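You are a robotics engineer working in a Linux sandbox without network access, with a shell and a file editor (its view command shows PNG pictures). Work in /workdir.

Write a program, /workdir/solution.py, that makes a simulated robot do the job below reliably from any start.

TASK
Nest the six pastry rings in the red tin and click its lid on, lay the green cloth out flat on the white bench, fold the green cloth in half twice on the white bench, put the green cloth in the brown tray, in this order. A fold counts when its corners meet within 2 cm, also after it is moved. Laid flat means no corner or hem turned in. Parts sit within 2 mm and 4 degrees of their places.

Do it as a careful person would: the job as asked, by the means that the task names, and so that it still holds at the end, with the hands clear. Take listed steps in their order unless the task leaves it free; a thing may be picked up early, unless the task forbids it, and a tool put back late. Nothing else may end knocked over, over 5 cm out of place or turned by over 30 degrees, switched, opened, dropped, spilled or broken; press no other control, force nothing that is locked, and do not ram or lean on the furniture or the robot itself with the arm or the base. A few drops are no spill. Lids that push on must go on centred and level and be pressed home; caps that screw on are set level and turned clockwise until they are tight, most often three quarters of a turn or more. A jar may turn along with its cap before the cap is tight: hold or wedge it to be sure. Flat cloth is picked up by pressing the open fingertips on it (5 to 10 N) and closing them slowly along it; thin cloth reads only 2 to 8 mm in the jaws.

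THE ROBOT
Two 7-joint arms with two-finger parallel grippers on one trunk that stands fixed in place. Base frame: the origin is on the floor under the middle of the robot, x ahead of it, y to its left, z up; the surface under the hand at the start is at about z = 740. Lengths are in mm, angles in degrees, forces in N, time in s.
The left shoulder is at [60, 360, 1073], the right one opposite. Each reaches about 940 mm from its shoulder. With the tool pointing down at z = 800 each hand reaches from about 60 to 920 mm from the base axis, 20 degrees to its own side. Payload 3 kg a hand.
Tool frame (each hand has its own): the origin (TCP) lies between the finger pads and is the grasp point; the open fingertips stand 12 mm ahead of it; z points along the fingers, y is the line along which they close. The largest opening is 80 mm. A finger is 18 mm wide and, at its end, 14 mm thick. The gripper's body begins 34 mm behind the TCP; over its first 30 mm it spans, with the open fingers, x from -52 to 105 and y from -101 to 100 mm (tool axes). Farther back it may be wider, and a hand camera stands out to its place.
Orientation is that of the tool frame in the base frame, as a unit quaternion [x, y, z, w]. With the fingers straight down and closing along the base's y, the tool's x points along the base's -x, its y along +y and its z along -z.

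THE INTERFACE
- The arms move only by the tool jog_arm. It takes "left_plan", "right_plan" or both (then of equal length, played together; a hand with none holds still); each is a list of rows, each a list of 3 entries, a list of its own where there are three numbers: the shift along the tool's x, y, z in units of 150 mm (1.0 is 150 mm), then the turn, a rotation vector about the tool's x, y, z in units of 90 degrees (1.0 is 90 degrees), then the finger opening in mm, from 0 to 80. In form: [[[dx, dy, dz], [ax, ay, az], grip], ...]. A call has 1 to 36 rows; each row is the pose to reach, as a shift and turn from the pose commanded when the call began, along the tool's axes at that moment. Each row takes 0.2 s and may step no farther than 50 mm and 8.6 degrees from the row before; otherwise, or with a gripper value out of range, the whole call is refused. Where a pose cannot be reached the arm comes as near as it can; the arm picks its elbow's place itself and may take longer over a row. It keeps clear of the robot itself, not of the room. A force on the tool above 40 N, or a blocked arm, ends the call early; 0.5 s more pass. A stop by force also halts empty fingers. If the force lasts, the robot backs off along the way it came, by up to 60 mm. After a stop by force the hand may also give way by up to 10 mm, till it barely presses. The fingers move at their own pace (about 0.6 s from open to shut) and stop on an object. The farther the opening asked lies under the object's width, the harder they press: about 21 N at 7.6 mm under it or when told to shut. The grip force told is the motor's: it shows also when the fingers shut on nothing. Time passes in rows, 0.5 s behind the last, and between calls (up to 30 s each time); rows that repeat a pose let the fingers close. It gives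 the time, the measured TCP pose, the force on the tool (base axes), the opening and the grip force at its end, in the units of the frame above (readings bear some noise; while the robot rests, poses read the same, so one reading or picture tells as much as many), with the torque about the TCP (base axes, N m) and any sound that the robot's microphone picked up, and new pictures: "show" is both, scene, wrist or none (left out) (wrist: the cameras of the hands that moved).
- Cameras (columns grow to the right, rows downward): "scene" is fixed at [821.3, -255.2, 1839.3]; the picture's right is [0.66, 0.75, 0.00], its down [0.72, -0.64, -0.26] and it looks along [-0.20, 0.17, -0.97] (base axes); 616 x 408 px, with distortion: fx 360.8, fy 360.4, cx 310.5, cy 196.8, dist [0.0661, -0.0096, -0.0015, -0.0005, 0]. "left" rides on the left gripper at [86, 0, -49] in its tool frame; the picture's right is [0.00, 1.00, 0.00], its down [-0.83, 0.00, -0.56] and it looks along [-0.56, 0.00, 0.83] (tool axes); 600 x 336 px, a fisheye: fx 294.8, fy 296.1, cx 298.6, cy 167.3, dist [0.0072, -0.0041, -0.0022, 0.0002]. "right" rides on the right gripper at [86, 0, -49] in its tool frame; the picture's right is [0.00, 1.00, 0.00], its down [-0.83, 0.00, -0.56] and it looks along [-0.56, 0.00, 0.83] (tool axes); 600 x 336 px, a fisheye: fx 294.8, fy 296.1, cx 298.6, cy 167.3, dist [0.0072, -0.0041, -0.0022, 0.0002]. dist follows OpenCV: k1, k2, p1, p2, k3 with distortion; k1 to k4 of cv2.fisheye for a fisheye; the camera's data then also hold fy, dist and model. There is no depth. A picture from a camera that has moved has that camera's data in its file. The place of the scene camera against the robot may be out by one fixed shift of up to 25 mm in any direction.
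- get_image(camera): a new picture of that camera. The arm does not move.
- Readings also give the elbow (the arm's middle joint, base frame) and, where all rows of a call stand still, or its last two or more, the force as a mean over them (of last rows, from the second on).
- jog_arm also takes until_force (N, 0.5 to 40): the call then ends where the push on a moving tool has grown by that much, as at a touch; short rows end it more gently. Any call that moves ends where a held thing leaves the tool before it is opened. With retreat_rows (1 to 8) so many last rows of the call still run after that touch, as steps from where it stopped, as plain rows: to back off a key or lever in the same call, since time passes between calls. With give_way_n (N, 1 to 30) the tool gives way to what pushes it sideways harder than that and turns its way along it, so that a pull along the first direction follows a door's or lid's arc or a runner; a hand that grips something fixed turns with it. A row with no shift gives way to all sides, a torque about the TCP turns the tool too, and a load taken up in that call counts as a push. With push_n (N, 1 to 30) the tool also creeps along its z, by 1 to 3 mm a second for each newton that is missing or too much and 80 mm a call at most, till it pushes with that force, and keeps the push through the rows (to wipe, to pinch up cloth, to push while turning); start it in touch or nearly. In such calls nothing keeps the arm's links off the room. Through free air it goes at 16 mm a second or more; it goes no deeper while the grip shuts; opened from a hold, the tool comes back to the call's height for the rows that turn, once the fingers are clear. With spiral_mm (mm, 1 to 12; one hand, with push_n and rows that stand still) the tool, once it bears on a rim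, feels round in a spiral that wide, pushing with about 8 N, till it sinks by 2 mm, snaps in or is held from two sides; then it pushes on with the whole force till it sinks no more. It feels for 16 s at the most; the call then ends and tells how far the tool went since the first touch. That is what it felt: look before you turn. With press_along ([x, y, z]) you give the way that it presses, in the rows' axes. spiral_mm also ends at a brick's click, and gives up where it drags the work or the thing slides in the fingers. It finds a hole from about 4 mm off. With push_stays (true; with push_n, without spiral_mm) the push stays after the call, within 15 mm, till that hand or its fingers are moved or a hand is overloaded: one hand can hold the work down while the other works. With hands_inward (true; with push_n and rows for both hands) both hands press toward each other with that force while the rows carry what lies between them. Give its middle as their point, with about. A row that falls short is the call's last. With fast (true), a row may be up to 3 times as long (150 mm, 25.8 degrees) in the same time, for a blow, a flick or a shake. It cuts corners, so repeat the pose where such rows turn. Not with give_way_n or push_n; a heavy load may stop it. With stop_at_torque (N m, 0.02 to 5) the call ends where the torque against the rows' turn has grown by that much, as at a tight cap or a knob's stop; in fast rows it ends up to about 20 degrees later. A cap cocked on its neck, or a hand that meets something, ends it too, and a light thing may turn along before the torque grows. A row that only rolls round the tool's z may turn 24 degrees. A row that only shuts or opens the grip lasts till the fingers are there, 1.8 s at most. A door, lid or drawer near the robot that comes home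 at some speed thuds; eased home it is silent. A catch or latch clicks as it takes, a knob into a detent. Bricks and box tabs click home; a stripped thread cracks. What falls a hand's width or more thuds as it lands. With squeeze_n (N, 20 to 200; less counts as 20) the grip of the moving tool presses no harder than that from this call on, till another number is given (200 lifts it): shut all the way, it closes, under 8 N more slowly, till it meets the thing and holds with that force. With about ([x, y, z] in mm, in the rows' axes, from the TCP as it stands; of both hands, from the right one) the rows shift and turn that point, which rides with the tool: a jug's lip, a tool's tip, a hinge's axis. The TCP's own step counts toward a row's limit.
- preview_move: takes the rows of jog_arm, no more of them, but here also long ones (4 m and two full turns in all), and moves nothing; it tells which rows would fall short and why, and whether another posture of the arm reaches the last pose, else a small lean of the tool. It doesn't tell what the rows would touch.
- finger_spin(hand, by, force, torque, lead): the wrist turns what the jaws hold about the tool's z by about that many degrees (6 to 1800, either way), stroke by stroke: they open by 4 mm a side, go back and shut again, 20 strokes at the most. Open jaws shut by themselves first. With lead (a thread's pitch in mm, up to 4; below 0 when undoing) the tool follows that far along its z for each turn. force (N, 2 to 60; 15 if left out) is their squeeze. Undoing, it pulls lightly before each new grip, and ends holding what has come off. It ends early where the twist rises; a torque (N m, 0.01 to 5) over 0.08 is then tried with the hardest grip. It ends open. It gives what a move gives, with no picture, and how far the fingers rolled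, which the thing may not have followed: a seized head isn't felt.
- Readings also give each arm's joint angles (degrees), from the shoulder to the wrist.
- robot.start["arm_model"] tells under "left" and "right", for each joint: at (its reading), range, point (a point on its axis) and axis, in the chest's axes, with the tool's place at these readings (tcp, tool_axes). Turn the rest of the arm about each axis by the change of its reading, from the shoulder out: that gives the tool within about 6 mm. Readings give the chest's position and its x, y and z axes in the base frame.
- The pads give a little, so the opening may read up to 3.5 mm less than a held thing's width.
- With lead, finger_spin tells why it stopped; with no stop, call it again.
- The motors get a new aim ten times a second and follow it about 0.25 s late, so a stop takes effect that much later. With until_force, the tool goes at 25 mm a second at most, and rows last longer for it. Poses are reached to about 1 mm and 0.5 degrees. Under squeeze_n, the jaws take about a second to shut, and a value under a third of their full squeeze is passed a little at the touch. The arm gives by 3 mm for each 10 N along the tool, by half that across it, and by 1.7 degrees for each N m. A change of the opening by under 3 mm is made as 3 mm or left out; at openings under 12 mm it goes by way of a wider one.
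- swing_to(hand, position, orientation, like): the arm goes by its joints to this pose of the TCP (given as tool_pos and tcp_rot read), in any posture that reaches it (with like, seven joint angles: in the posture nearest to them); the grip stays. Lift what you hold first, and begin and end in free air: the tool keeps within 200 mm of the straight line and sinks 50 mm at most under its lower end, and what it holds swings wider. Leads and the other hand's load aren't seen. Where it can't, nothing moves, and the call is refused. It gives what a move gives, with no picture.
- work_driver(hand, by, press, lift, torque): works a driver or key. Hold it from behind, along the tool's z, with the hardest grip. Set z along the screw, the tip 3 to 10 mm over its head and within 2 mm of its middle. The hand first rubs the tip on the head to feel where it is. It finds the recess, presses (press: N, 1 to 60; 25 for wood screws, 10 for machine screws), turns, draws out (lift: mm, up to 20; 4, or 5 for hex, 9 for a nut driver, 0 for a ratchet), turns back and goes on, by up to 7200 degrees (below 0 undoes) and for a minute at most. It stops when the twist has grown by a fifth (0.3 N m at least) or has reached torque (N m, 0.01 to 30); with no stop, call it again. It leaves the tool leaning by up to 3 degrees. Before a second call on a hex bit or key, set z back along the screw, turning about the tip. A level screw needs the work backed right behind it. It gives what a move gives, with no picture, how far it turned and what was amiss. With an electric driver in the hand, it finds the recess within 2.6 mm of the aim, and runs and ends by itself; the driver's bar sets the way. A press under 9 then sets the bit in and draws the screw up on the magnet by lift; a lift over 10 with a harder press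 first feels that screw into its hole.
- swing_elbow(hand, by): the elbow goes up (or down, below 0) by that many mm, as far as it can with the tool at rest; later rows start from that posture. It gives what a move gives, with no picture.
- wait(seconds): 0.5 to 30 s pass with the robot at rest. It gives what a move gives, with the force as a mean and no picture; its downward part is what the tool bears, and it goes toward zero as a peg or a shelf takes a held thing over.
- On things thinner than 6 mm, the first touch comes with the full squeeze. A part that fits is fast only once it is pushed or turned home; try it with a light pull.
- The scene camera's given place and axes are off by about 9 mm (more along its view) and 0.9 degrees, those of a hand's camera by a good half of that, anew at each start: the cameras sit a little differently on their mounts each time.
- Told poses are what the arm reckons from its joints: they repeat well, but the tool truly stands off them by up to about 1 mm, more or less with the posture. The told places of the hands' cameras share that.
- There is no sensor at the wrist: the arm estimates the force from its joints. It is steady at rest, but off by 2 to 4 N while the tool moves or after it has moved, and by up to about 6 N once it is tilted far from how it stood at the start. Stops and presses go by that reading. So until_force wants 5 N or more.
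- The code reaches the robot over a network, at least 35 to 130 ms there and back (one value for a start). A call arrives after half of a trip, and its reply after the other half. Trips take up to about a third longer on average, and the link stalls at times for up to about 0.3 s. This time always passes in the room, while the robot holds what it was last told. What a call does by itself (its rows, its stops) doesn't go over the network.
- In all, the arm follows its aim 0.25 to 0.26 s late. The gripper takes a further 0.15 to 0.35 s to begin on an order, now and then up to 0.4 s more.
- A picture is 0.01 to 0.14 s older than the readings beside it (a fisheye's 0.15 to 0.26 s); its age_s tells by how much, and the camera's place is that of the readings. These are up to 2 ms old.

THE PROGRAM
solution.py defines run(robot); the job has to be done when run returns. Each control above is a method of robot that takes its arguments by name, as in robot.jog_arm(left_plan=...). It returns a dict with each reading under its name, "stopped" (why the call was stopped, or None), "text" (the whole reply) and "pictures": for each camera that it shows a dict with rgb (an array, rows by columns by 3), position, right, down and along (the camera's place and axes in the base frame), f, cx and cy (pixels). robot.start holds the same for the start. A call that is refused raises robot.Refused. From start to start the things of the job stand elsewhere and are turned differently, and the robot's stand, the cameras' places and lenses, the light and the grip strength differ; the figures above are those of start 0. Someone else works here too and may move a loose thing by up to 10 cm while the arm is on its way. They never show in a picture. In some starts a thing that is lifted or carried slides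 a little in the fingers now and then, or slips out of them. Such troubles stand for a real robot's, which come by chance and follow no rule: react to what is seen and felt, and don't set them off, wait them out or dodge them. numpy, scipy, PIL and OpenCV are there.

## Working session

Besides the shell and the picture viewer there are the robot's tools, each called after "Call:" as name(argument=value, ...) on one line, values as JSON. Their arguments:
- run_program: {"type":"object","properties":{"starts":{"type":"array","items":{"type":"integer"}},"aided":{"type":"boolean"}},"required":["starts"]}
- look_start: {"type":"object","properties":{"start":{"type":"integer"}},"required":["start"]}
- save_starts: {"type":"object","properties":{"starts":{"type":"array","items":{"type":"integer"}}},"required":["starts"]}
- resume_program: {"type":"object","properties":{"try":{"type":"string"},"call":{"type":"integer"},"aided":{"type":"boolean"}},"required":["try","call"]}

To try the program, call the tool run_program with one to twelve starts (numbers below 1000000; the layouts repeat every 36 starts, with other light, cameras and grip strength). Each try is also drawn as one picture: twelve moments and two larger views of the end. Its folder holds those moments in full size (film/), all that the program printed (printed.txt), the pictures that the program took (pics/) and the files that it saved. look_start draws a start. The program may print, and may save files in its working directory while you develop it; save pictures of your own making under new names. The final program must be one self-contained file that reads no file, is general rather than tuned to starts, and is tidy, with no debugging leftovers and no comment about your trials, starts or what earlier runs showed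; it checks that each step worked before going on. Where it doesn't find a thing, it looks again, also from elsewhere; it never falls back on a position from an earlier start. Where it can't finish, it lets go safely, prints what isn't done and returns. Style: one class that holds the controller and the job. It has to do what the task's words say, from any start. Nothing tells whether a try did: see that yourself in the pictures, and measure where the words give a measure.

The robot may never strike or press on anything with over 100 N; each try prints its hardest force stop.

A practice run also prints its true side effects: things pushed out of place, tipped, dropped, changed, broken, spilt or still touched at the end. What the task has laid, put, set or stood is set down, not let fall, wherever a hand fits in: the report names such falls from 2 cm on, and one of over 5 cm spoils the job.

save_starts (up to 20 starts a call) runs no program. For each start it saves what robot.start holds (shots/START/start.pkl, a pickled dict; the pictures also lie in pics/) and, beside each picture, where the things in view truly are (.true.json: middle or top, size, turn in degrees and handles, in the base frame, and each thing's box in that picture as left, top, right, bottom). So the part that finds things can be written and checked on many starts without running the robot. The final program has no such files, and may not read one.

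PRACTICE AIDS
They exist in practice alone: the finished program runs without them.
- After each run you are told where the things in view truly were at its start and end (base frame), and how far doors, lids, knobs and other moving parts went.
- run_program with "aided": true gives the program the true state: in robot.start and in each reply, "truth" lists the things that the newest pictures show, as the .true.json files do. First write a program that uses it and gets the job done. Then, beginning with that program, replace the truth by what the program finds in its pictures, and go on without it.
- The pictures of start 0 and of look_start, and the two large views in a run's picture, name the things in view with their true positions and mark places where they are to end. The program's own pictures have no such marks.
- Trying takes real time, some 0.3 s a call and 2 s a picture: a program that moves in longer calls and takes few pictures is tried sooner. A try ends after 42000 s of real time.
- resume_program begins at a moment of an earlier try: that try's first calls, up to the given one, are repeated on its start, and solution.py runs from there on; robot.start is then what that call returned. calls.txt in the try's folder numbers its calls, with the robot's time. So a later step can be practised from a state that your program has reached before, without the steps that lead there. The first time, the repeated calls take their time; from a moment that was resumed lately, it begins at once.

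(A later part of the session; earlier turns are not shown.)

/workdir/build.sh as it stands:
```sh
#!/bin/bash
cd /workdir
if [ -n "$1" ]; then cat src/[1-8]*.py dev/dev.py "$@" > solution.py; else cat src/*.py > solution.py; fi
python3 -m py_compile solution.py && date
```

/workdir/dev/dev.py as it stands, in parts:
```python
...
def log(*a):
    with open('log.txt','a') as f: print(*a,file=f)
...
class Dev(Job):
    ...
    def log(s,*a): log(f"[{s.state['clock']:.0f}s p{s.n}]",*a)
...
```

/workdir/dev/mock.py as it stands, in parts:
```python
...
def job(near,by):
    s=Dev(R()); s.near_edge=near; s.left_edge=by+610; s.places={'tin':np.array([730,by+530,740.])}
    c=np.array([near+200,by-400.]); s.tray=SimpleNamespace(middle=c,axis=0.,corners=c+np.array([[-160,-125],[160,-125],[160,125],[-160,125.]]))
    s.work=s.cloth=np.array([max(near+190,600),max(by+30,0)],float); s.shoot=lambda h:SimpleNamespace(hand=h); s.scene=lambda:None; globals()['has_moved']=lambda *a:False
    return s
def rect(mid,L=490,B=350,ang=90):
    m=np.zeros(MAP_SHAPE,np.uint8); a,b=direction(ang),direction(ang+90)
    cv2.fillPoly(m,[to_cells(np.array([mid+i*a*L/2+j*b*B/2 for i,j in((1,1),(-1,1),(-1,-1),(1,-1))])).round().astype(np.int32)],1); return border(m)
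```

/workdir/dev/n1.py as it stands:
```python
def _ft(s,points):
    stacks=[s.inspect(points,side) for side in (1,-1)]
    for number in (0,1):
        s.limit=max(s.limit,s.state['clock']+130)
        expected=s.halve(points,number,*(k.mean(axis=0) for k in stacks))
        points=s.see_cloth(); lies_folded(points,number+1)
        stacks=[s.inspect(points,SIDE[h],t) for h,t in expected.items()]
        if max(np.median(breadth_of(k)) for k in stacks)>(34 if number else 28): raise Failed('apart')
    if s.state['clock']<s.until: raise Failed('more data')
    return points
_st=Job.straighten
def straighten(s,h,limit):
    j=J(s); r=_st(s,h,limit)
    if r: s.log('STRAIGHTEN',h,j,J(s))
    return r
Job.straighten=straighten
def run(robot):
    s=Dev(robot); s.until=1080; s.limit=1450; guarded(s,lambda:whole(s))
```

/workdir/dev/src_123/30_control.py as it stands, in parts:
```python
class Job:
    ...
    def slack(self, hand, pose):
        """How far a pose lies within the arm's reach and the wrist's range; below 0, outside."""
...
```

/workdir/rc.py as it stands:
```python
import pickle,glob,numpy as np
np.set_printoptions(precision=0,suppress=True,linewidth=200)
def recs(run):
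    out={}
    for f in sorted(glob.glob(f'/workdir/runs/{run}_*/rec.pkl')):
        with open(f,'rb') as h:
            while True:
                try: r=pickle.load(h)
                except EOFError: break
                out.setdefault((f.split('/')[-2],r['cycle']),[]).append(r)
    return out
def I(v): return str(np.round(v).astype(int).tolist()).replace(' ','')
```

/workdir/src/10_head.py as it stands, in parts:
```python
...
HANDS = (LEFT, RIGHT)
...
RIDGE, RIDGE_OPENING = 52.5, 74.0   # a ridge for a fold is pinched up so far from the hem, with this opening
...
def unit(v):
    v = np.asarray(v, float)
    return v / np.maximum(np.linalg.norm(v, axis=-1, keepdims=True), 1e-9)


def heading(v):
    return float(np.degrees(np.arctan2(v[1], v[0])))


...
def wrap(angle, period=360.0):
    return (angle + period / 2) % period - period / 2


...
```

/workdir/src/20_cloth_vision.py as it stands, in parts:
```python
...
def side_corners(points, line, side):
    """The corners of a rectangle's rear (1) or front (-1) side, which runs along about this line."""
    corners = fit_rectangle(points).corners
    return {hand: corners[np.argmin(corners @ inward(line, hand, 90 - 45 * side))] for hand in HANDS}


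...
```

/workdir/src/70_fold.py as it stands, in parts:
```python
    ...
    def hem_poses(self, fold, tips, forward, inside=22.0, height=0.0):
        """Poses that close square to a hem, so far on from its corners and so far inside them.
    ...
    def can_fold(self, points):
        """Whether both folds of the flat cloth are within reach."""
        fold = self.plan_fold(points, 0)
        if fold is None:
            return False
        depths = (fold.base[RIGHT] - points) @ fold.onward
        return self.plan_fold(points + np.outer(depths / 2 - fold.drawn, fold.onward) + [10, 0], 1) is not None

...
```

```bash
cd /workdir && awk -F'[[s]' '$2>380 && $2<760' runs/123_start190/log.txt | cut -c1-130 | head -70; python3 - <<'E'
import re,glob
for d in sorted(glob.glob('runs/123*')+glob.glob('runs/117*')+glob.glob('runs/112*')+glob.glob('runs/107*')):
    cur=[];out=[]
    for l in open(d+'/log.txt'):
        m=re.match(r'\[(\d+)s p(\d+)\] (.*)',l)
        if not m: continue
        b=m[3]
        if b.startswith('stretch'): cur.append(b.split()[1][:4])
        if b.startswith('lay_by_'):
            if 'diag' in b and len(cur)>1: out.append('-'.join(cur))
            cur=[]
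    if out: print(d[5:],out,end='; ')
E
```

```text
      mid [584.5 263.5] ax 88 L [503.7 503.7] B [211. 211.] rough 78 blunt 108
[388s p50] touch right z 753.6 Fz 2
[394s p50] pinch right [522.4  42.9 753.3 105.4  -0.3  -0. ] Fz 7 gap 2.5
[404s p50] stretch 521 gaps 3.2 2.3 F [-2.6 -0.7 -0.7] [0.7 2.8 1.3]
[412s p50] lay gaps 3.2 2.3 [450.9 299.3 760.  -90.2  -0.3   0.2] [ 450.6 -219.4  762.    90.2   -0.2   -0. ]
[423s p50] lay_by_diagonal 
[432s p50] STRAIGHTEN left [-144,50,131,150,-37,72,13] [-12,10,27,153,-15,17,-61] [-17,-33,0,152,0,60,-18] [-12,10,27,153,-15,17,-
[437s p51] cloth_outline area 93 (455,-267 a93 b0) (706,-31 a94 b4) (693,79 a90 b3) (427,307 a19 b0)
      mid [563.   22.7] ax -90 L [578. 578.] B [278.7 278.7] rough 123 blunt 175
[446s p53] choose_edge [693.   79.3] [ 454.8 -267.1] way 1.0 flaw 6 
[462s p55] touch right z 754.1 Fz -0
[472s p55] pinch right [ 459.4 -232.8  753.7   84.    -0.1    0.1] Fz 8 gap 2.6
[478s p55] touch left z 754.8 Fz 1
[481s p55] pinch left [ 661.2   77.7  754.4 -178.1   -0.     0.2] Fz 8 gap 2.9
[489s p55] stretch 366 gaps 2.7 2.6 F [-2.3 -1.1 -1.6] [-0.3  3.4 -0.8]
[497s p55] lay gaps 2.7 2.6 [ 746.   256.7  762.3 -137.    -0.     0.1] [ 731.6 -108.   761.2  133.2   -0.1    0.2]
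[502s p55] lay_by_edge 
[512s p56] cloth_outline area 143 (414,-125 a93 b3) (747,-136 a51 b10) (776,254 a110 b3) (429,305 a96 b2)
      mid [584.  81.] ax 86 L [428.1 430. ] B [344.9 306.1] rough 26 blunt 23
[519s p57] cloth_outline area 142 (414,-123 a94 b2) (752,-138 a48 b6) (780,269 a93 b3) (429,305 a96 b2)
      mid [585.5  77.8] ax 85 L [413.1 428.4] B [352.8 305.9] rough 30 blunt 3
[519s p57] choose_edge [428.7 304.9] [ 414.2 -123.3] way -1.0 flaw 9 
[531s p59] touch left z 755.2 Fz 0
[534s p59] pinch left [452.5 280.1 754.9 -45.9  -0.1   0. ] Fz 4 gap 3.2
[538s p59]   ! stopped in row 1 (left hand): the force on the tool passed its limit at 46 N (the readings are from after the stop)
[538s p59] touch right z 778.8 Fz 0
[541s p59] pinch right [ 438.6 -100.7  766.4   44.6    0.3   -0. ] Fz 2 gap 0.0
[552s p59] touch right z 754.1 Fz -0
[557s p59] pinch right [445.1 -92.1 753.8  44.4  -0.2   0.3] Fz 8 gap 3.1
[564s p59] stretch 353 gaps 3.2 3.0 F [-1.7 -2.5 -1.1] [0.6 3.1 1.1]
[572s p59] lay gaps 3.1 3.0 [466.2 250.9 762.1 -46.9  -0.1   0. ] [ 454.5 -102.6  763.2   43.1    0.3   -0. ]
[578s p59] lay_by_edge 
[584s p60] cloth_outline area 144 (408,-126 a84 b6) (722,-176 a89 b4) (780,279 a89 b3) (438,277 a88 b3)
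      mid [593.   67.6] ax 86 L [440.9 404.9] B [341.4 339.3] rough 16 blunt 14
[584s p60] choose_edge none
[597s p60] touch left z 754.9 Fz -0
[603s p60] pinch left [ 756.   256.2  754.5 -137.4    0.3   -0. ] Fz 8 gap 2.9
[603s p60] take_anywhere 
[612s p60] trail left 602 gap 2.7
[615s p61] cloth_outline area 68 (645,-18 a80 b6) (648,517 a86 b1) (550,506 a100 b1) (495,270 a84 b6)
      mid [603.1 254. ] ax -86 L [461.7 545. ] B [167.8 131. ] rough 36 blunt 46
[624s p61] touch right z 753.7 Fz 2
[629s p61] pinch right [641.7  16.1 753.5  97.1   0.3  -0.3] Fz 7 gap 2.2
[645s p61] trail right 602 gap 2.1
[648s p62] cloth_outline area 87 (507,-419 a93 b5) (668,-429 a88 b2) (528,98 a104 b6)
[657s p62] touch left z 754.4 Fz 1
[663s p62] pinch left [528.8  63.3 754.2 -91.8   0.1   0.2] Fz 8 gap 2.6
[672s p62] stretch 561 gaps 2.6 2.1 F [-3.7 -4.3 -1.5] [-0.1  5.9  0. ]
[680s p62] lay gaps 2.5 2.1 [451.4 319.7 762.2 -89.8  -0.1   0.1] [ 452.7 -240.6  760.3   89.8    0.1   -0.2]
[686s p62] lay_by_diagonal 
[694s p63] cloth_outline area 92 (373,174 a120 b6) (437,-282 a34 b20) (693,-66 a94 b2) (669,125 a96 b2) (372,217 a86 b5)
      mid [532.7   4.2] ax -82 L [495.  267.3] B [278.4 274.8] rough 38 blunt 25
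[696s p64] cloth_outline area 91 (362,176 a70 b5) (437,-282 a29 b27) (695,-66 a89 b3) (668,125 a97 b2) (383,215 a120 b2)
      mid [535.7   8.9] ax -82 L [500.4 267.7] B [282.8 263.5] rough 40 blunt 27
[705s p66] choose_edge [385.3 218.5] [694.7 -66.3] way 1.0 flaw 20 
[719s p68] touch right z 753.5 Fz 1
[726s p68] pinch right [661.8 -65.6 753.2 178.7   0.2   0.2] Fz 7 gap 2.5
[731s p68] touch left z 756.1 Fz 0
[738s p68]   ! stopped in row 9 (left hand): the held thing left the tool; the commanded pose is now the measured one
[738s p68] pinch left [395.6 185.2 755.8 -72.9   0.   -0.2] Fz 1 gap 8.1
[751s p68] stretch 370 gaps 4.5 2.3 F [-2.3 -2.8 -0.4] [ 1.9  4.1 -0.6]
[759s p68] lay gaps 4.5 2.3 [ 745.9  259.6  763.4 -137.3    0.1    0. ] [ 732.1 -109.9  761.7  133.     0.1   -0. ]
      mid [606.3  98.9] ax 85 L [432.9 417.2] B [301.9 350.3] rough 29 blunt 31
      mid [607.6  92.2] ax 84 L [429.1 420.4] B [308.8 351.7] rough 17 blunt 21
      mid [592.3  68.5] ax 88 L [423.9 410.2] B [326.5 345.2] rough 25 blunt 15
      mid [588.9 248.1] ax -82 L [571.9 515.4] B [147.3 179.5] rough 40 blunt 55
      mid [553.4  21.5] ax -86 L [594.4 594.4] B [262.1 262.1] rough 113 blunt 159
      mid [599.2  64.8] ax 89 L [400.4 469. ] B [346.  331.3] rough 20 blunt 23
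      mid [598.6  66.9] ax 89 L [401.5 474.5] B [346.7 329. ] rough 10 blunt 9
      mid [605.8  69.6] ax 86 L [445.6 392.2] B [352.5 337.3] rough 8 blunt 4
107_start72 ['368-506', '466-429-459-456', '432-564']; 107_start77 ['353-FAIL', '374-350-380-565']; 107_start78 ['445-513']; 107_start84 ['475-565']; 107_start87 ['473-499']; 107_start90 ['477-545']; 107_start92 ['412-490']; 112_start110 ['236-294-566']; 112_start116 ['406-565', '461-493', '420-546', '463-521']; 112_start130 ['462-457-512', '474-510', '344-366-435-541']; 112_start134 ['428-431-508']; 112_start139 ['380-383-382-365', '363-376-442-448']; 112_start141 ['452-426-535']; 117_start147 ['285-500']; 117_start152 ['461-480']; 117_start153 ['346-296-313-291', '455-479']; 117_start157 ['261-269-395-546']; 117_start173 ['453-453-564']; 117_start178 ['440-527']; 123_start183 ['353-389-498', '456-566']; 123_start186 ['462-526']; 123_start187 ['391-537', '479-519']; 123_start188 ['369-362-356-386']; 123_start195 ['287-333-564']; 123_start197 ['407-565', '438-516']; 123_start199 ['397-564']; 
```

```bash
cd /workdir && cat /tmp/l.py; cat src/50_room.py; grep -n "MARK\|plan\|  !" runs/123_start180/log.txt | cut -c1-220 | sed -n 1,70p
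```

```text
exec(open('/workdir/dev/mock.py').read())
for near,by in ((220,-110),(270,40),(320,-10),(420,-10),(420,-110),(470,-10),(470,-60)):
  s=job(near,by); s.places['tin'][1]=by+555
  out=[]
  for ang in (83,86,88,91,94):
    ok=[x for x in range(480,720,8) if s.can_fold(rect(np.array([x,75.]),485,345,ang))]
    out.append((ang,ok[0],ok[-1]) if ok else None)
  print(near,by,out)

    # ------------------------------------------------------------ making room

    def slide_tin(self, xy):
        """Takes the closed tin by its knob and shifts it, barely off the bench, without turning it."""
        for _ in range(6):
            hand, foot = self.tin_hand(), self.seat("lid")
            if np.linalg.norm(foot[:2] - xy) < 12:
                return
            self.park(OTHER[hand])
            grasps = [pose_at(foot, foot[2] + hold_height("lid"), self.bearing(hand, foot) + SIDE[hand] * twist, tilt)
                      for tilt in TILTS for twist in sorted(range(-180, 91, 15), key=abs)]
            grasp = max(grasps, key=lambda pose: min(8, self.slack(hand, self.close_view(hand, pose)), self.path_slack(
                hand, [shifted(pose, 50 * UP), pose, np.r_[xy, pose[2:]], np.r_[xy, pose[2] + 50, pose[3:]]])))
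            self.grip[hand] = KNOB + 16
            fits = detect_round(self.look_from(hand, self.close_view(hand, grasp)), "lid", foot[2])
            if not fits:
                self.places["lid"] = self.places["tin"]
                self.find_again("lid")
            self.places["tin"] = np.r_[(fits[0].foot if fits else self.places["lid"])[:2], BENCH_Z]
            if fits and np.linalg.norm(fits[0].foot - foot) < 12:
                grasp[:2] = fits[0].foot[:2]
                with suppress(Failed):
                    self.shift_tin(hand, grasp, xy)
        raise Failed("the tin could not be shifted")

    def shift_tin(self, hand, grasp, xy):
        self.go(hand, shifted(grasp, 45 * UP), shifted(grasp, 20 * UP), speed=150)
        self.grasp(hand, "lid", grasp, self.seat("lid"))
        start = shifted(self.pose(hand), 2 * UP)
        goal = np.r_[xy, start[2:]]
        ease = np.r_[unit(goal - start)[:2], 0.0] * min(6, np.linalg.norm(goal - start) / 8)
        if self.go(hand, start, shifted(start, ease), shifted(start, 3 * ease), shifted(goal, -3 * ease),
                   shifted(goal, -ease), goal, speed=100):
            self.go(hand, shifted(goal, -5 * UP), until_force=6)
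        self.places["tin"] = np.r_[self.pose(hand)[:2], BENCH_Z]
        self.release(hand)

    def find_tray(self):
        """Looks for the tray, first where it was last seen."""
        spots = [(x, y) for y in (-420, -200) for x in (560, 420, 700)]
        self.grip[RIGHT] = 80.0
        for xy in ([] if self.tray is None else [self.tray.middle]) + spots:
            for _ in range(2):
                tray = detect_tray(self.look_from(RIGHT, self.view_pose(RIGHT, np.array(xy, float), 440)))
                if tray is None:
                    break
                if np.linalg.norm(tray.middle - xy) < 70:
                    self.tray = tray
                    return
                xy = tray.middle
        raise Failed("the tray is not found")

    def slide_tray(self, xy, axis):
        """Takes the tray by a long rim and slides it to a place, with its long sides at this heading.

        It turns at the right end of the bench, clear of the cloth.
        """
        self.park(LEFT)
        for _ in range(5):
            self.find_tray()
            start, goal = np.r_[self.tray.middle, self.tray.axis], np.r_[xy, axis]
            if np.linalg.norm(goal[:2] - start[:2]) < 10 and abs(goal[2] - start[2]) < 4:
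                return
            right, left = sorted((start, goal), key=lambda place: place[1])
            bend = np.r_[left[0], right[1], left[2]] if left[1] - right[1] > 40 else (start + goal) / 2
            places = [start + share * (bend - start) for share in (0, 0.04, 0.15, 0.36, 0.57, 0.78, 0.95)]
            places += [bend + share * (goal - bend) for share in (0.05, 0.22, 0.43, 0.64, 0.85, 0.96, 1)]
            path = [pose_at(place[:2] + (TRAY[1] / 2 - 1) * across(direction(place[2])), TRAY_RIM_Z + 2, place[2])
                    for place in places]
            self.grip[RIGHT] = 24.0
            self.travel(RIGHT, shifted(path[0], 24 * UP), z=830, dwell=2)
            if self.go(RIGHT, path[0], until_force=6):
                self.fingers([RIGHT], 0, 0)
                if self.gap(RIGHT) > LEAST_GAP and self.go(RIGHT, *path[1:], speed=100):
                    self.tray.middle = xy
                self.fingers([RIGHT], 16, 16)
            self.go(RIGHT, shifted(self.pose(RIGHT), 50 * UP), speed=150)
        raise Failed("the tray could not be slid")

    def make_room(self):
        """Chooses where on the bench to work on the cloth, and takes the tin out of the way."""
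        self.park(LEFT)
        self.find_tray()
        self.tray_home, self.tin_home = (self.tray.middle, self.tray.axis), self.places["tin"][:2]
        self.near_edge = min(self.near_edge, self.tray.corners[:, 0].min() - 35)     # the tray stands on the bench
        self.work = np.array([np.clip(self.near_edge + 220, 600, 660), max(self.tray.corners[:, 1].max() + 305, 0)])
        self.cloth = self.work
        aside = np.array([730, self.left_edge - 55])
        if self.places["tin"][1] < aside[1] - 30 or self.places["tin"][0] < aside[0] - 100:
            self.slide_tin(aside)
7:[267s p42]   ! heard: snap
9:[269s p43] MARK tin te1.0 pi1.0 or0.0 ye0.0 gr1.0 pu1.0 li0.0
72:[547s p61] MARK flat own [[488,325,741],[840,309,741],[827,-180,744],[480,-161,741]] nn 352 all 608 open 0.98 top 749
73:[557s p65] MARK inspect 1 1 est 0 P 1.00 true 0 xy 0 err [[-1,2,3]]
74:[567s p68] MARK inspect -1 1 est 0 P 1.00 true 0 xy 0 err [[-1,3,2]]
75:[567s p68] plan 0 179 206
88:[645s p79] MARK fold1 L[469,116,1] T-L[17,-13,8] l[824,107,1] t-l[-38,4,17] nn 42 top 29
93:[664s p83] MARK inspect 1 2 est 29 P 0.10 true 23 xy 21 err [[-2,1,2],[0,-3,-2]]
94:[674s p86] MARK inspect -1 2 est 47 P 0.00 true 42 xy 38 err [[-48,11,0],[33,1,-10]]
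95:[674s p86] MARK REDO apart
208:[1180s p112] MARK flat own [[497,-191,749],[843,-162,750],[829,313,756],[486,296,745]] nn 347 all 604 open 0.96 top 756
209:[1190s p116] MARK inspect 1 1 est 0 P 1.00 true 0 xy 0 err [[-1,1,0]]
210:[1199s p119] MARK inspect -1 1 est 0 P 1.00 true 0 xy 0 err [[-2,2,-4]]
211:[1199s p119] plan 0 182 217
212:[1213s p119]   ! left hand out of reach, approached as far as the arm can: row 1 (row 1: the arm would meet the other arm; short by 5.0 mm and 0.0 degrees)
220:[1241s p127]   ! left hand out of reach, approached as far as the arm can: row 1 (row 1: the arm would meet the other arm; short by 19.0 mm and 1.0 degrees)
221:[1242s p127]   ! left hand out of reach, approached as far as the arm can: row 2 (row 2: the arm would meet the other arm; short by 14.0 mm and 0.0 degrees)
222:[1244s p127]   ! left hand out of reach, approached as far as the arm can: row 1 (row 1: the arm would meet the other arm; short by 13.0 mm and 0.0 degrees)
228:[1274s p130] MARK fold1 L[503,74,7] T-L[-2,-4,-1] l[854,107,6] t-l[-4,-9,0] nn 10 top 14
233:[1294s p134] MARK inspect 1 2 est 10 P 0.99 true 5 xy 4 err [[4,3,-4],[-1,3,2]]
234:[1300s p134]   ! left hand out of reach, approached as far as the arm can: row 13 (row 13: the arm is stretched; short by 21.0 mm and 5.0 degrees)
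235:[1309s p137] MARK inspect -1 2 est 13 P 0.99 true 10 xy 10 err [[-5,-8,-4],[2,10,1]]
236:[1309s p137] MARK REDO the cloth is out of reach
```

```bash
cd /workdir && ./build.sh dev/cd.py dev/h0.py dev/n0.py dev/n1.py && cat dev/mock.py | head -60 && cat > /tmp/l2.py <<'E'
exec(open('/workdir/dev/mock.py').read())
from rc import recs,I
s=job(470,-10); s.places['tin'][1]=545
for ang in (83,86,88,91,94):
    ok=[x for x in range(600,720,4) if s.can_fold(rect(np.array([x,75.]),485,345,ang))]; print(ang,ok[:1],ok[-1:])
for run in ('117','123'):
  for k,rs in recs(run).items():
    for r in rs:
        if r['kind']=='inspect' and len(r['mean'])==2 and r['side']==1:
            points=r['points']; taken,base=(side_corners(points,90.,side) for side in (-1,1)); onward=unit(sum(base[h]-taken[h] for h in HANDS))
            fold=SimpleNamespace(line=90+wrap(heading(-onward)),onward=onward)
            P=s.hem_poses(fold,taken,RIDGE); print(k,round(fold.line),[(I(p),round(s.slack(h,p))) for h,p in P.items()])
E
time python3 /tmp/l2.py
```

```text
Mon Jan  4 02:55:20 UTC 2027
# crude dry run of the cloth motions: perfect arm, no pictures
import sys,types,numpy as np,pickle
src=open('/workdir/solution.py').read(); import os; os.chdir('/tmp'); exec(src)
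class R:
    class Refused(Exception): pass
    def __init__(s): s.start=pickle.load(open('/workdir/shots/10/start.pkl','rb')); s.st=dict(s.start); s.short=0; s.bad=[]
    def jog_arm(s,fast=False,**k):
        st=dict(s.st); n=0
        for h in HANDS:
            rows=k.get(h+'_plan')
            if not rows: continue
            n=len(rows); assert 1<=n<=36,n
            a=np.array([[0]*6]+[[*r[0],*r[1]] for r in rows],float); d=np.diff(a,axis=0); m=3 if fast else 1
            assert np.linalg.norm(d[:,:3],axis=1).max()*150<=50*m+.01,('long row',np.linalg.norm(d[:,:3],axis=1).max()*150)
            rr=Rotation.from_rotvec(a[:,3:]*90,degrees=True); assert np.degrees((rr[:-1].inv()*rr[1:]).magnitude()).max()<=8.6*m,('turn',np.degrees((rr[:-1].inv()*rr[1:]).magnitude()))
            A=Rotation.from_quat(st[h+'_tcp_rot']); p0=np.array(st[h+'_tool_pos']); y0=Dev.me.pose(h)[3]
            for i in range(1,n+1):
                p=p0+A.apply(a[i,:3]*150); B=A*rr[i]; e=Rotation.from_matrix(B.as_matrix()@DOWN).as_euler('ZYX',degrees=True); y0+=wrap(e[0]-y0)
                sl=Dev.me.slack(h,np.r_[p,y0,e[1:]])
                if sl<-2: s.short=min(s.short,sl); s.bad.append((round(sl),h,p.round().tolist(),round(y0),e[1:].round().tolist()))
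            st[h+'_tool_pos']=p.tolist(); st[h+'_tcp_rot']=B.as_quat().tolist(); st[h+'_finger_gap']=max(rows[-1][2],2.4)
            q=list(st[h+'_joint angles']); q[6]=SIDE[h]*(y0-Dev.me.bearing(h,p)); st[h+'_joint angles']=q
        st['clock']+=n*.2+.6; st['stopped']=None; st['text']=''; s.st=st; return st
def job(near,by):
    s=Dev(R()); s.near_edge=near; s.left_edge=by+610; s.places={'tin':np.array([730,by+530,740.])}
    c=np.array([near+200,by-400.]); s.tray=SimpleNamespace(middle=c,axis=0.,corners=c+np.array([[-160,-125],[160,-125],[160,125],[-160,125.]]))
    s.work=s.cloth=np.array([max(near+190,600),max(by+30,0)],float); s.shoot=lambda h:SimpleNamespace(hand=h); s.scene=lambda:None; globals()['has_moved']=lambda *a:False
    return s
def rect(mid,L=490,B=350,ang=90):
    m=np.zeros(MAP_SHAPE,np.uint8); a,b=direction(ang),direction(ang+90)
    cv2.fillPoly(m,[to_cells(np.array([mid+i*a*L/2+j*b*B/2 for i,j in((1,1),(-1,1),(-1,-1),(1,-1))])).round().astype(np.int32)],1); return border(m)
83 [656] [672]
86 [644] [676]
88 [640] [676]
91 [632] [680]
94 [628] [676]
('117_start144', 1) 95 [('[744,105,752,-85,-8,0]', 71), ('[770,-95,752,95,-8,0]', 39)]
('117_start147', 1) 80 [('[710,100,752,-100,-8,0]', 94), ('[689,-94,752,80,-8,0]', 119)]
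('117_start148', 1) 86 [('[706,120,752,-94,-8,0]', 107), ('[701,-82,752,86,-8,0]', 102)]
('117_start150', 1) 89 [('[714,114,752,-91,-8,0]', 99), ('[712,-79,752,89,-8,0]', 89)]
('117_start152', 1) 97 [('[591,126,752,-83,-8,0]', 219), ('[621,-47,752,97,-8,0]', 155)]
('117_start153', 1) 80 [('[807,69,752,-100,-16,0]', -3), ('[782,-118,752,80,-8,0]', 42)]
('117_start154', 1) 88 [('[710,114,752,-92,-8,0]', 102), ('[710,-83,752,88,-8,0]', 93)]
('117_start157', 1) 81 [('[673,121,752,-99,-8,0]', 135), ('[662,-91,752,81,-8,0]', 143)]
('117_start165', 1) 83 [('[750,113,752,-97,-8,0]', 62), ('[730,-85,752,83,-8,0]', 78)]
('117_start173', 2) 83 [('[727,105,752,-97,-8,0]', 81), ('[716,-102,752,83,-8,0]', 97)]
('123_start180', 1) 90 [('[773,82,752,-90,-8,0]', 34), ('[778,-97,752,90,-8,0]', 35)]
('123_start180', 2) 96 [('[803,81,752,-84,-8,0]', 8), ('[833,-119,752,96,-16,0]', -11)]
('123_start181', 1) 91 [('[732,99,752,-89,-8,0]', 78), ('[743,-99,752,91,-8,0]', 67)]
('123_start183', 1) 88 [('[764,115,752,-92,-8,0]', 52), ('[769,-80,752,88,-8,0]', 38)]
('123_start186', 1) 90 [('[715,109,752,-90,-8,0]', 97), ('[721,-91,752,90,-8,0]', 85)]
('123_start187', 1) 87 [('[734,109,752,-93,-8,0]', 78), ('[737,-92,752,87,-8,0]', 72)]
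('123_start188', 1) 81 [('[661,108,752,-99,-8,0]', 142), ('[635,-88,752,81,-8,0]', 166)]
('123_start192', 1) 85 [('[780,87,752,-95,-8,0]', 27), ('[765,-113,752,85,-8,0]', 54)]
('123_start192', 2) 89 [('[770,92,752,-91,-8,0]', 40), ('[774,-108,752,89,-8,0]', 42)]
('123_start195', 1) 95 [('[726,116,752,-85,-8,0]', 90), ('[751,-84,752,95,-8,0]', 54)]
('123_start195', 2) 89 [('[771,112,752,-91,-8,0]', 45), ('[773,-85,752,89,-8,0]', 35)]
('123_start197', 1) 85 [('[715,122,752,-95,-8,0]', 99), ('[709,-75,752,85,-8,0]', 93)]
('123_start199', 1) 90 [('[730,107,752,-90,-8,0]', 82), ('[726,-99,752,90,-8,0]', 84)]
('123_start199', 2) 93 [('[678,131,752,-87,-8,0]', 139), ('[705,-67,752,93,-8,0]', 90)]
real	0m3.199s
user	0m3.317s
sys	0m0.063s
```

```bash
cd /workdir && for d in runs/123_*; do grep -B1 -A1 "passed its limit at [4-9][0-9] N" $d/log.txt | grep -v "^--" | sed "s/(the readings.*//; s/the force on the tool passed its limit at//" | cut -c1-150 | sed "s/^/${d: -3} /"; done; ls runs/123_start190 | grep -v pkl; sed -n 300,303p runs/123_start190/calls.txt | cut -c1-400
```

```text
181 [733s p76] touch left z 753.3 Fz 2
181 [737s p76]   ! stopped in row 10 (left hand):  40 N 
181 [737s p76] pinch left [ 693.    44.9  753.4 -113.6    0.    -0.3] Fz 2 gap 3.3
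183 [1025s p107] pinch left [ 617.    16.8  756.  -120.5   -0.1    0.4] Fz 8 gap 3.7
183 [1026s p107]   ! stopped in row 4 (left hand):  52 N 
183 [1041s p107] trail left 602 gap 3.4
186 [423s p50] lay gaps 3.4 2.9 [450.3 321.3 762.8 -89.8  -0.3   0.2] [ 450.6 -205.7  760.6   90.     0.2   -0.3]
186 [428s p50]   ! stopped in row 3 (left hand):  54 N 
186 [429s p50] lay_by_diagonal 
187 [951s p106] lay gaps 3.9 3.2 [492.6 308.3 761.  -90.2   0.1   0.2] [ 492.6 -226.   760.9   89.7   -0.3   -0.2]
187 [956s p106]   ! stopped in row 3 (left hand):  40 N 
187 [957s p106] lay_by_diagonal 
188 [591s p71] lay gaps 3.6 2.5 [380.6 319.9 762.1 -90.2   0.9  -9.7] [ 380.9 -241.7  761.3   90.2   -0.2   -0.3]
188 [597s p71]   ! stopped in row 3 (left hand):  40 N 
188 [598s p71] lay_by_diagonal 
190 [534s p59] pinch left [452.5 280.1 754.9 -45.9  -0.1   0. ] Fz 4 gap 3.2
190 [538s p59]   ! stopped in row 1 (left hand):  46 N 
190 [538s p59] touch right z 778.8 Fz 0
193 [622s p60] lay gaps 2.6 2.6 [426.2 320.9 762.1 -90.1   0.    0.3] [ 425.8 -243.1  762.3   90.     0.1    0.1]
193 [629s p60]   ! stopped in row 3 (left hand):  62 N 
193 [630s p60] lay_by_diagonal 
193 [1245s p89] touch right z 754.2 Fz 2
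193 [1250s p89]   ! stopped in row 12 (right hand):  51 N 
193 [1250s p89] pinch right [ 398.7 -194.5  754.1   81.    -0.4    0.1] Fz 3 gap 4.0
193 [1360s p94] touch left z 754.0 Fz 2
193 [1361s p94]   ! stopped in row 5 (left hand):  51 N 
193 [1361s p94] pinch left [420.4 282.6 753.8 -48.8  -0.2  -0.1] Fz 4 gap 34.8
195 [412s p51] lay gaps 3.6 2.5 [452.7 307.3 761.6 -89.6  -0.1   0.6] [ 450.7 -230.3  760.9   90.3   -0.2   -0.3]
195 [423s p51]   ! stopped in row 3 (left hand):  52 N 
195 [424s p51] lay_by_diagonal 
197 [509s p57] pinch left [451.2 316.7 754.  -51.7  -0.3   0.1] Fz 18 gap 2.4
197 [510s p57]   ! stopped in row 1 (left hand):  49 N 
197 [515s p57] touch right z 754.2 Fz 2
199 [959s p105] lay gaps 2.6 2.3 [451.3 320.9 762.4 -90.2   0.1   0.6] [ 451.3 -244.1  762.2   90.2    0.2   -0.1]
199 [970s p105]   ! stopped in row 3 (left hand):  59 N 
199 [971s p105] lay_by_diagonal 
calls.txt
film
film.png
log.txt
m046.jpg
m047.jpg
m048.jpg
m049.jpg
m050.jpg
m051.jpg
m056.jpg
m057.jpg
m060.jpg
m061.jpg
m062.jpg
m063.jpg
m064.jpg
m069.jpg
m070.jpg
m073.jpg
m074.jpg
m075.jpg
m076.jpg
m081.jpg
m082.jpg
m085.jpg
m088.jpg
m089.jpg
m090.jpg
m091.jpg
m092.jpg
m097.jpg
m098.jpg
m101.jpg
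m102.jpg
m103.jpg
pics
printed.txt
solution.py
300 537.8 s jog_arm
301 541.2 s jog_arm
302 542.0 s jog_arm
303 544.2 s jog_arm
```

```bash
cd /workdir && awk '$2>409 && $2<426' runs/123_start195/calls.txt | tr '\n' ';'; echo; awk '$2>956 && $2<973' runs/123_start199/calls.txt | tr '\n' ';'; echo; awk '$2>619 && $2<632' runs/123_start193/calls.txt | tr '\n' ';'; echo;  awk '$2>420 && $2<431' runs/123_start186/calls.txt | tr '\n' ';'; echo; awk '$2>409 && $2<426' runs/123_start190/calls.txt | tr '\n' ';'; echo; awk '$2>677 && $2<688' runs/123_start190/calls.txt | tr '\n' ';'; echo; grep -h -A2 "^\[.*\] lay_by_diagonal $" runs/123_start{186,193,195,199,188}/log.txt | grep STRAI | cut -c1-100; grep -h "passed its limit at [6-9][0-9] N\|passed its limit at [0-9][0-9][0-9] N" runs/11[27]_*/log.txt runs/107*/log.txt | cut -c1-110
```

```text
244 411.5 s jog_arm;245 412.7 s jog_arm;246 421.7 s jog_arm;247 422.6 s jog_arm;248 423.8 s jog_arm;
488 959.4 s jog_arm;489 960.7 s jog_arm;490 968.8 s jog_arm;491 969.8 s jog_arm;492 971.0 s jog_arm;
332 621.9 s jog_arm;333 623.1 s jog_arm;334 626.9 s jog_arm;335 628.6 s jog_arm;336 629.9 s jog_arm;
248 422.7 s jog_arm;249 423.8 s jog_arm;250 426.8 s jog_arm;251 427.8 s jog_arm;252 428.9 s jog_arm;
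243 412.1 s jog_arm;244 413.2 s jog_arm;245 420.8 s jog_arm;246 422.0 s jog_arm;247 423.2 s jog_arm;
354 679.5 s jog_arm;355 680.7 s jog_arm;356 683.9 s jog_arm;357 685.1 s jog_arm;358 686.3 s jog_arm;
[1204s p84] STRAIGHTEN left [-143,50,132,150,-36,73,13] [13,7,4,157,-1,15,-70] [-18,-33,0,152,0,61,-
[432s p51] STRAIGHTEN left [-143,50,132,150,-36,73,13] [-35,14,46,152,-30,20,-50] [-18,-33,0,152,0,6
[472s p53] STRAIGHTEN left [-143,51,131,150,-37,73,13] [-26,11,36,154,-22,17,-59] [-18,-33,0,152,0,6
[980s p105] STRAIGHTEN left [-143,51,131,150,-37,73,14] [7,8,7,154,-4,17,-71] [-17,-33,0,152,0,60,-1
[610s p71] STRAIGHTEN right [-15,-33,-1,152,-1,60,-17] [-98,-34,117,80,37,102,20] [-15,-33,-1,152,-1
[484s p63]   ! stopped in row 10 (right hand): the force on the tool passed its limit at 70 N (the readings ar
[421s p52]   ! stopped in row 7 (left hand): the force on the tool passed its limit at 197 N (the readings are
[422s p52]   ! stopped in row 3 (left hand): the force on the tool passed its limit at 167 N (the readings are
[518s p55]   ! stopped in row 7 (right hand): the force on the tool passed its limit at 245 N (the readings ar
[521s p55]   ! stopped in row 3 (left hand): the force on the tool passed its limit at 102 N (the readings are
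[522s p55]   ! stopped in row 3 (right hand): the force on the tool passed its limit at 76 N (the readings are
[642s p60]   ! stopped in row 8 (right hand): the force on the tool passed its limit at 228 N (the readings ar
[643s p60]   ! stopped in row 1 (right hand): the force on the tool passed its limit at 74 N (the readings are
[751s p64]   ! stopped in row 7 (left hand): the force on the tool passed its limit at 677 N (the readings are
[752s p64]   ! stopped in row 4 (left hand): the force on the tool passed its limit at 101 N (the readings are
[858s p68]   ! stopped in row 7 (right hand): the force on the tool passed its limit at 445 N (the readings ar
[859s p68]   ! stopped in row 1 (left hand): the force on the tool passed its limit at 229 N (the readings are
[860s p68]   ! stopped in row 2 (right hand): the force on the tool passed its limit at 88 N (the readings are
[982s p73]   ! stopped in row 7 (left hand): the force on the tool passed its limit at 218 N (the readings are
[983s p73]   ! stopped in row 1 (left hand): the force on the tool passed its limit at 101 N (the readings are
[1097s p78]   ! stopped in row 8 (left hand): the force on the tool passed its limit at 211 N (the readings ar
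[1098s p78]   ! stopped in row 2 (left hand): the force on the tool passed its limit at 184 N (the readings ar
[1099s p78]   ! stopped in row 2 (right hand): the force on the tool passed its limit at 110 N (the readings a
[1247s p84]   ! stopped in row 7 (left hand): the force on the tool passed its limit at 156 N (the readings ar
[1248s p84]   ! stopped in row 4 (left hand): the force on the tool passed its limit at 98 N (the readings are
[1356s p88]   ! stopped in row 7 (left hand): the force on the tool passed its limit at 557 N (the readings ar
[1515s p93]   ! stopped in row 7 (left hand): the force on the tool passed its limit at 188 N (the readings ar
[1516s p93]   ! stopped in row 2 (left hand): the force on the tool passed its limit at 139 N (the readings ar
[1679s p99]   ! stopped in row 7 (right hand): the force on the tool passed its limit at 189 N (the readings a
[1680s p99]   ! stopped in row 3 (left hand): the force on the tool passed its limit at 157 N (the readings ar
[1828s p104]   ! stopped in row 7 (right hand): the force on the tool passed its limit at 217 N (the readings 
[1829s p104]   ! stopped in row 3 (left hand): the force on the tool passed its limit at 422 N (the readings a
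[1964s p108]   ! stopped in row 7 (right hand): the force on the tool passed its limit at 193 N (the readings 
[1965s p108]   ! stopped in row 1 (right hand): the force on the tool passed its limit at 108 N (the readings 
[955s p76]   ! stopped in row 4 (left hand): the force on the tool passed its limit at 63 N (the readings are 
[1047s p109]   ! stopped in row 2 (left hand): the force on the tool passed its limit at 81 N (the readings ar
[477s p56]   ! stopped in row 10 (left hand): the force on the tool passed its limit at 76 N (the readings are
```

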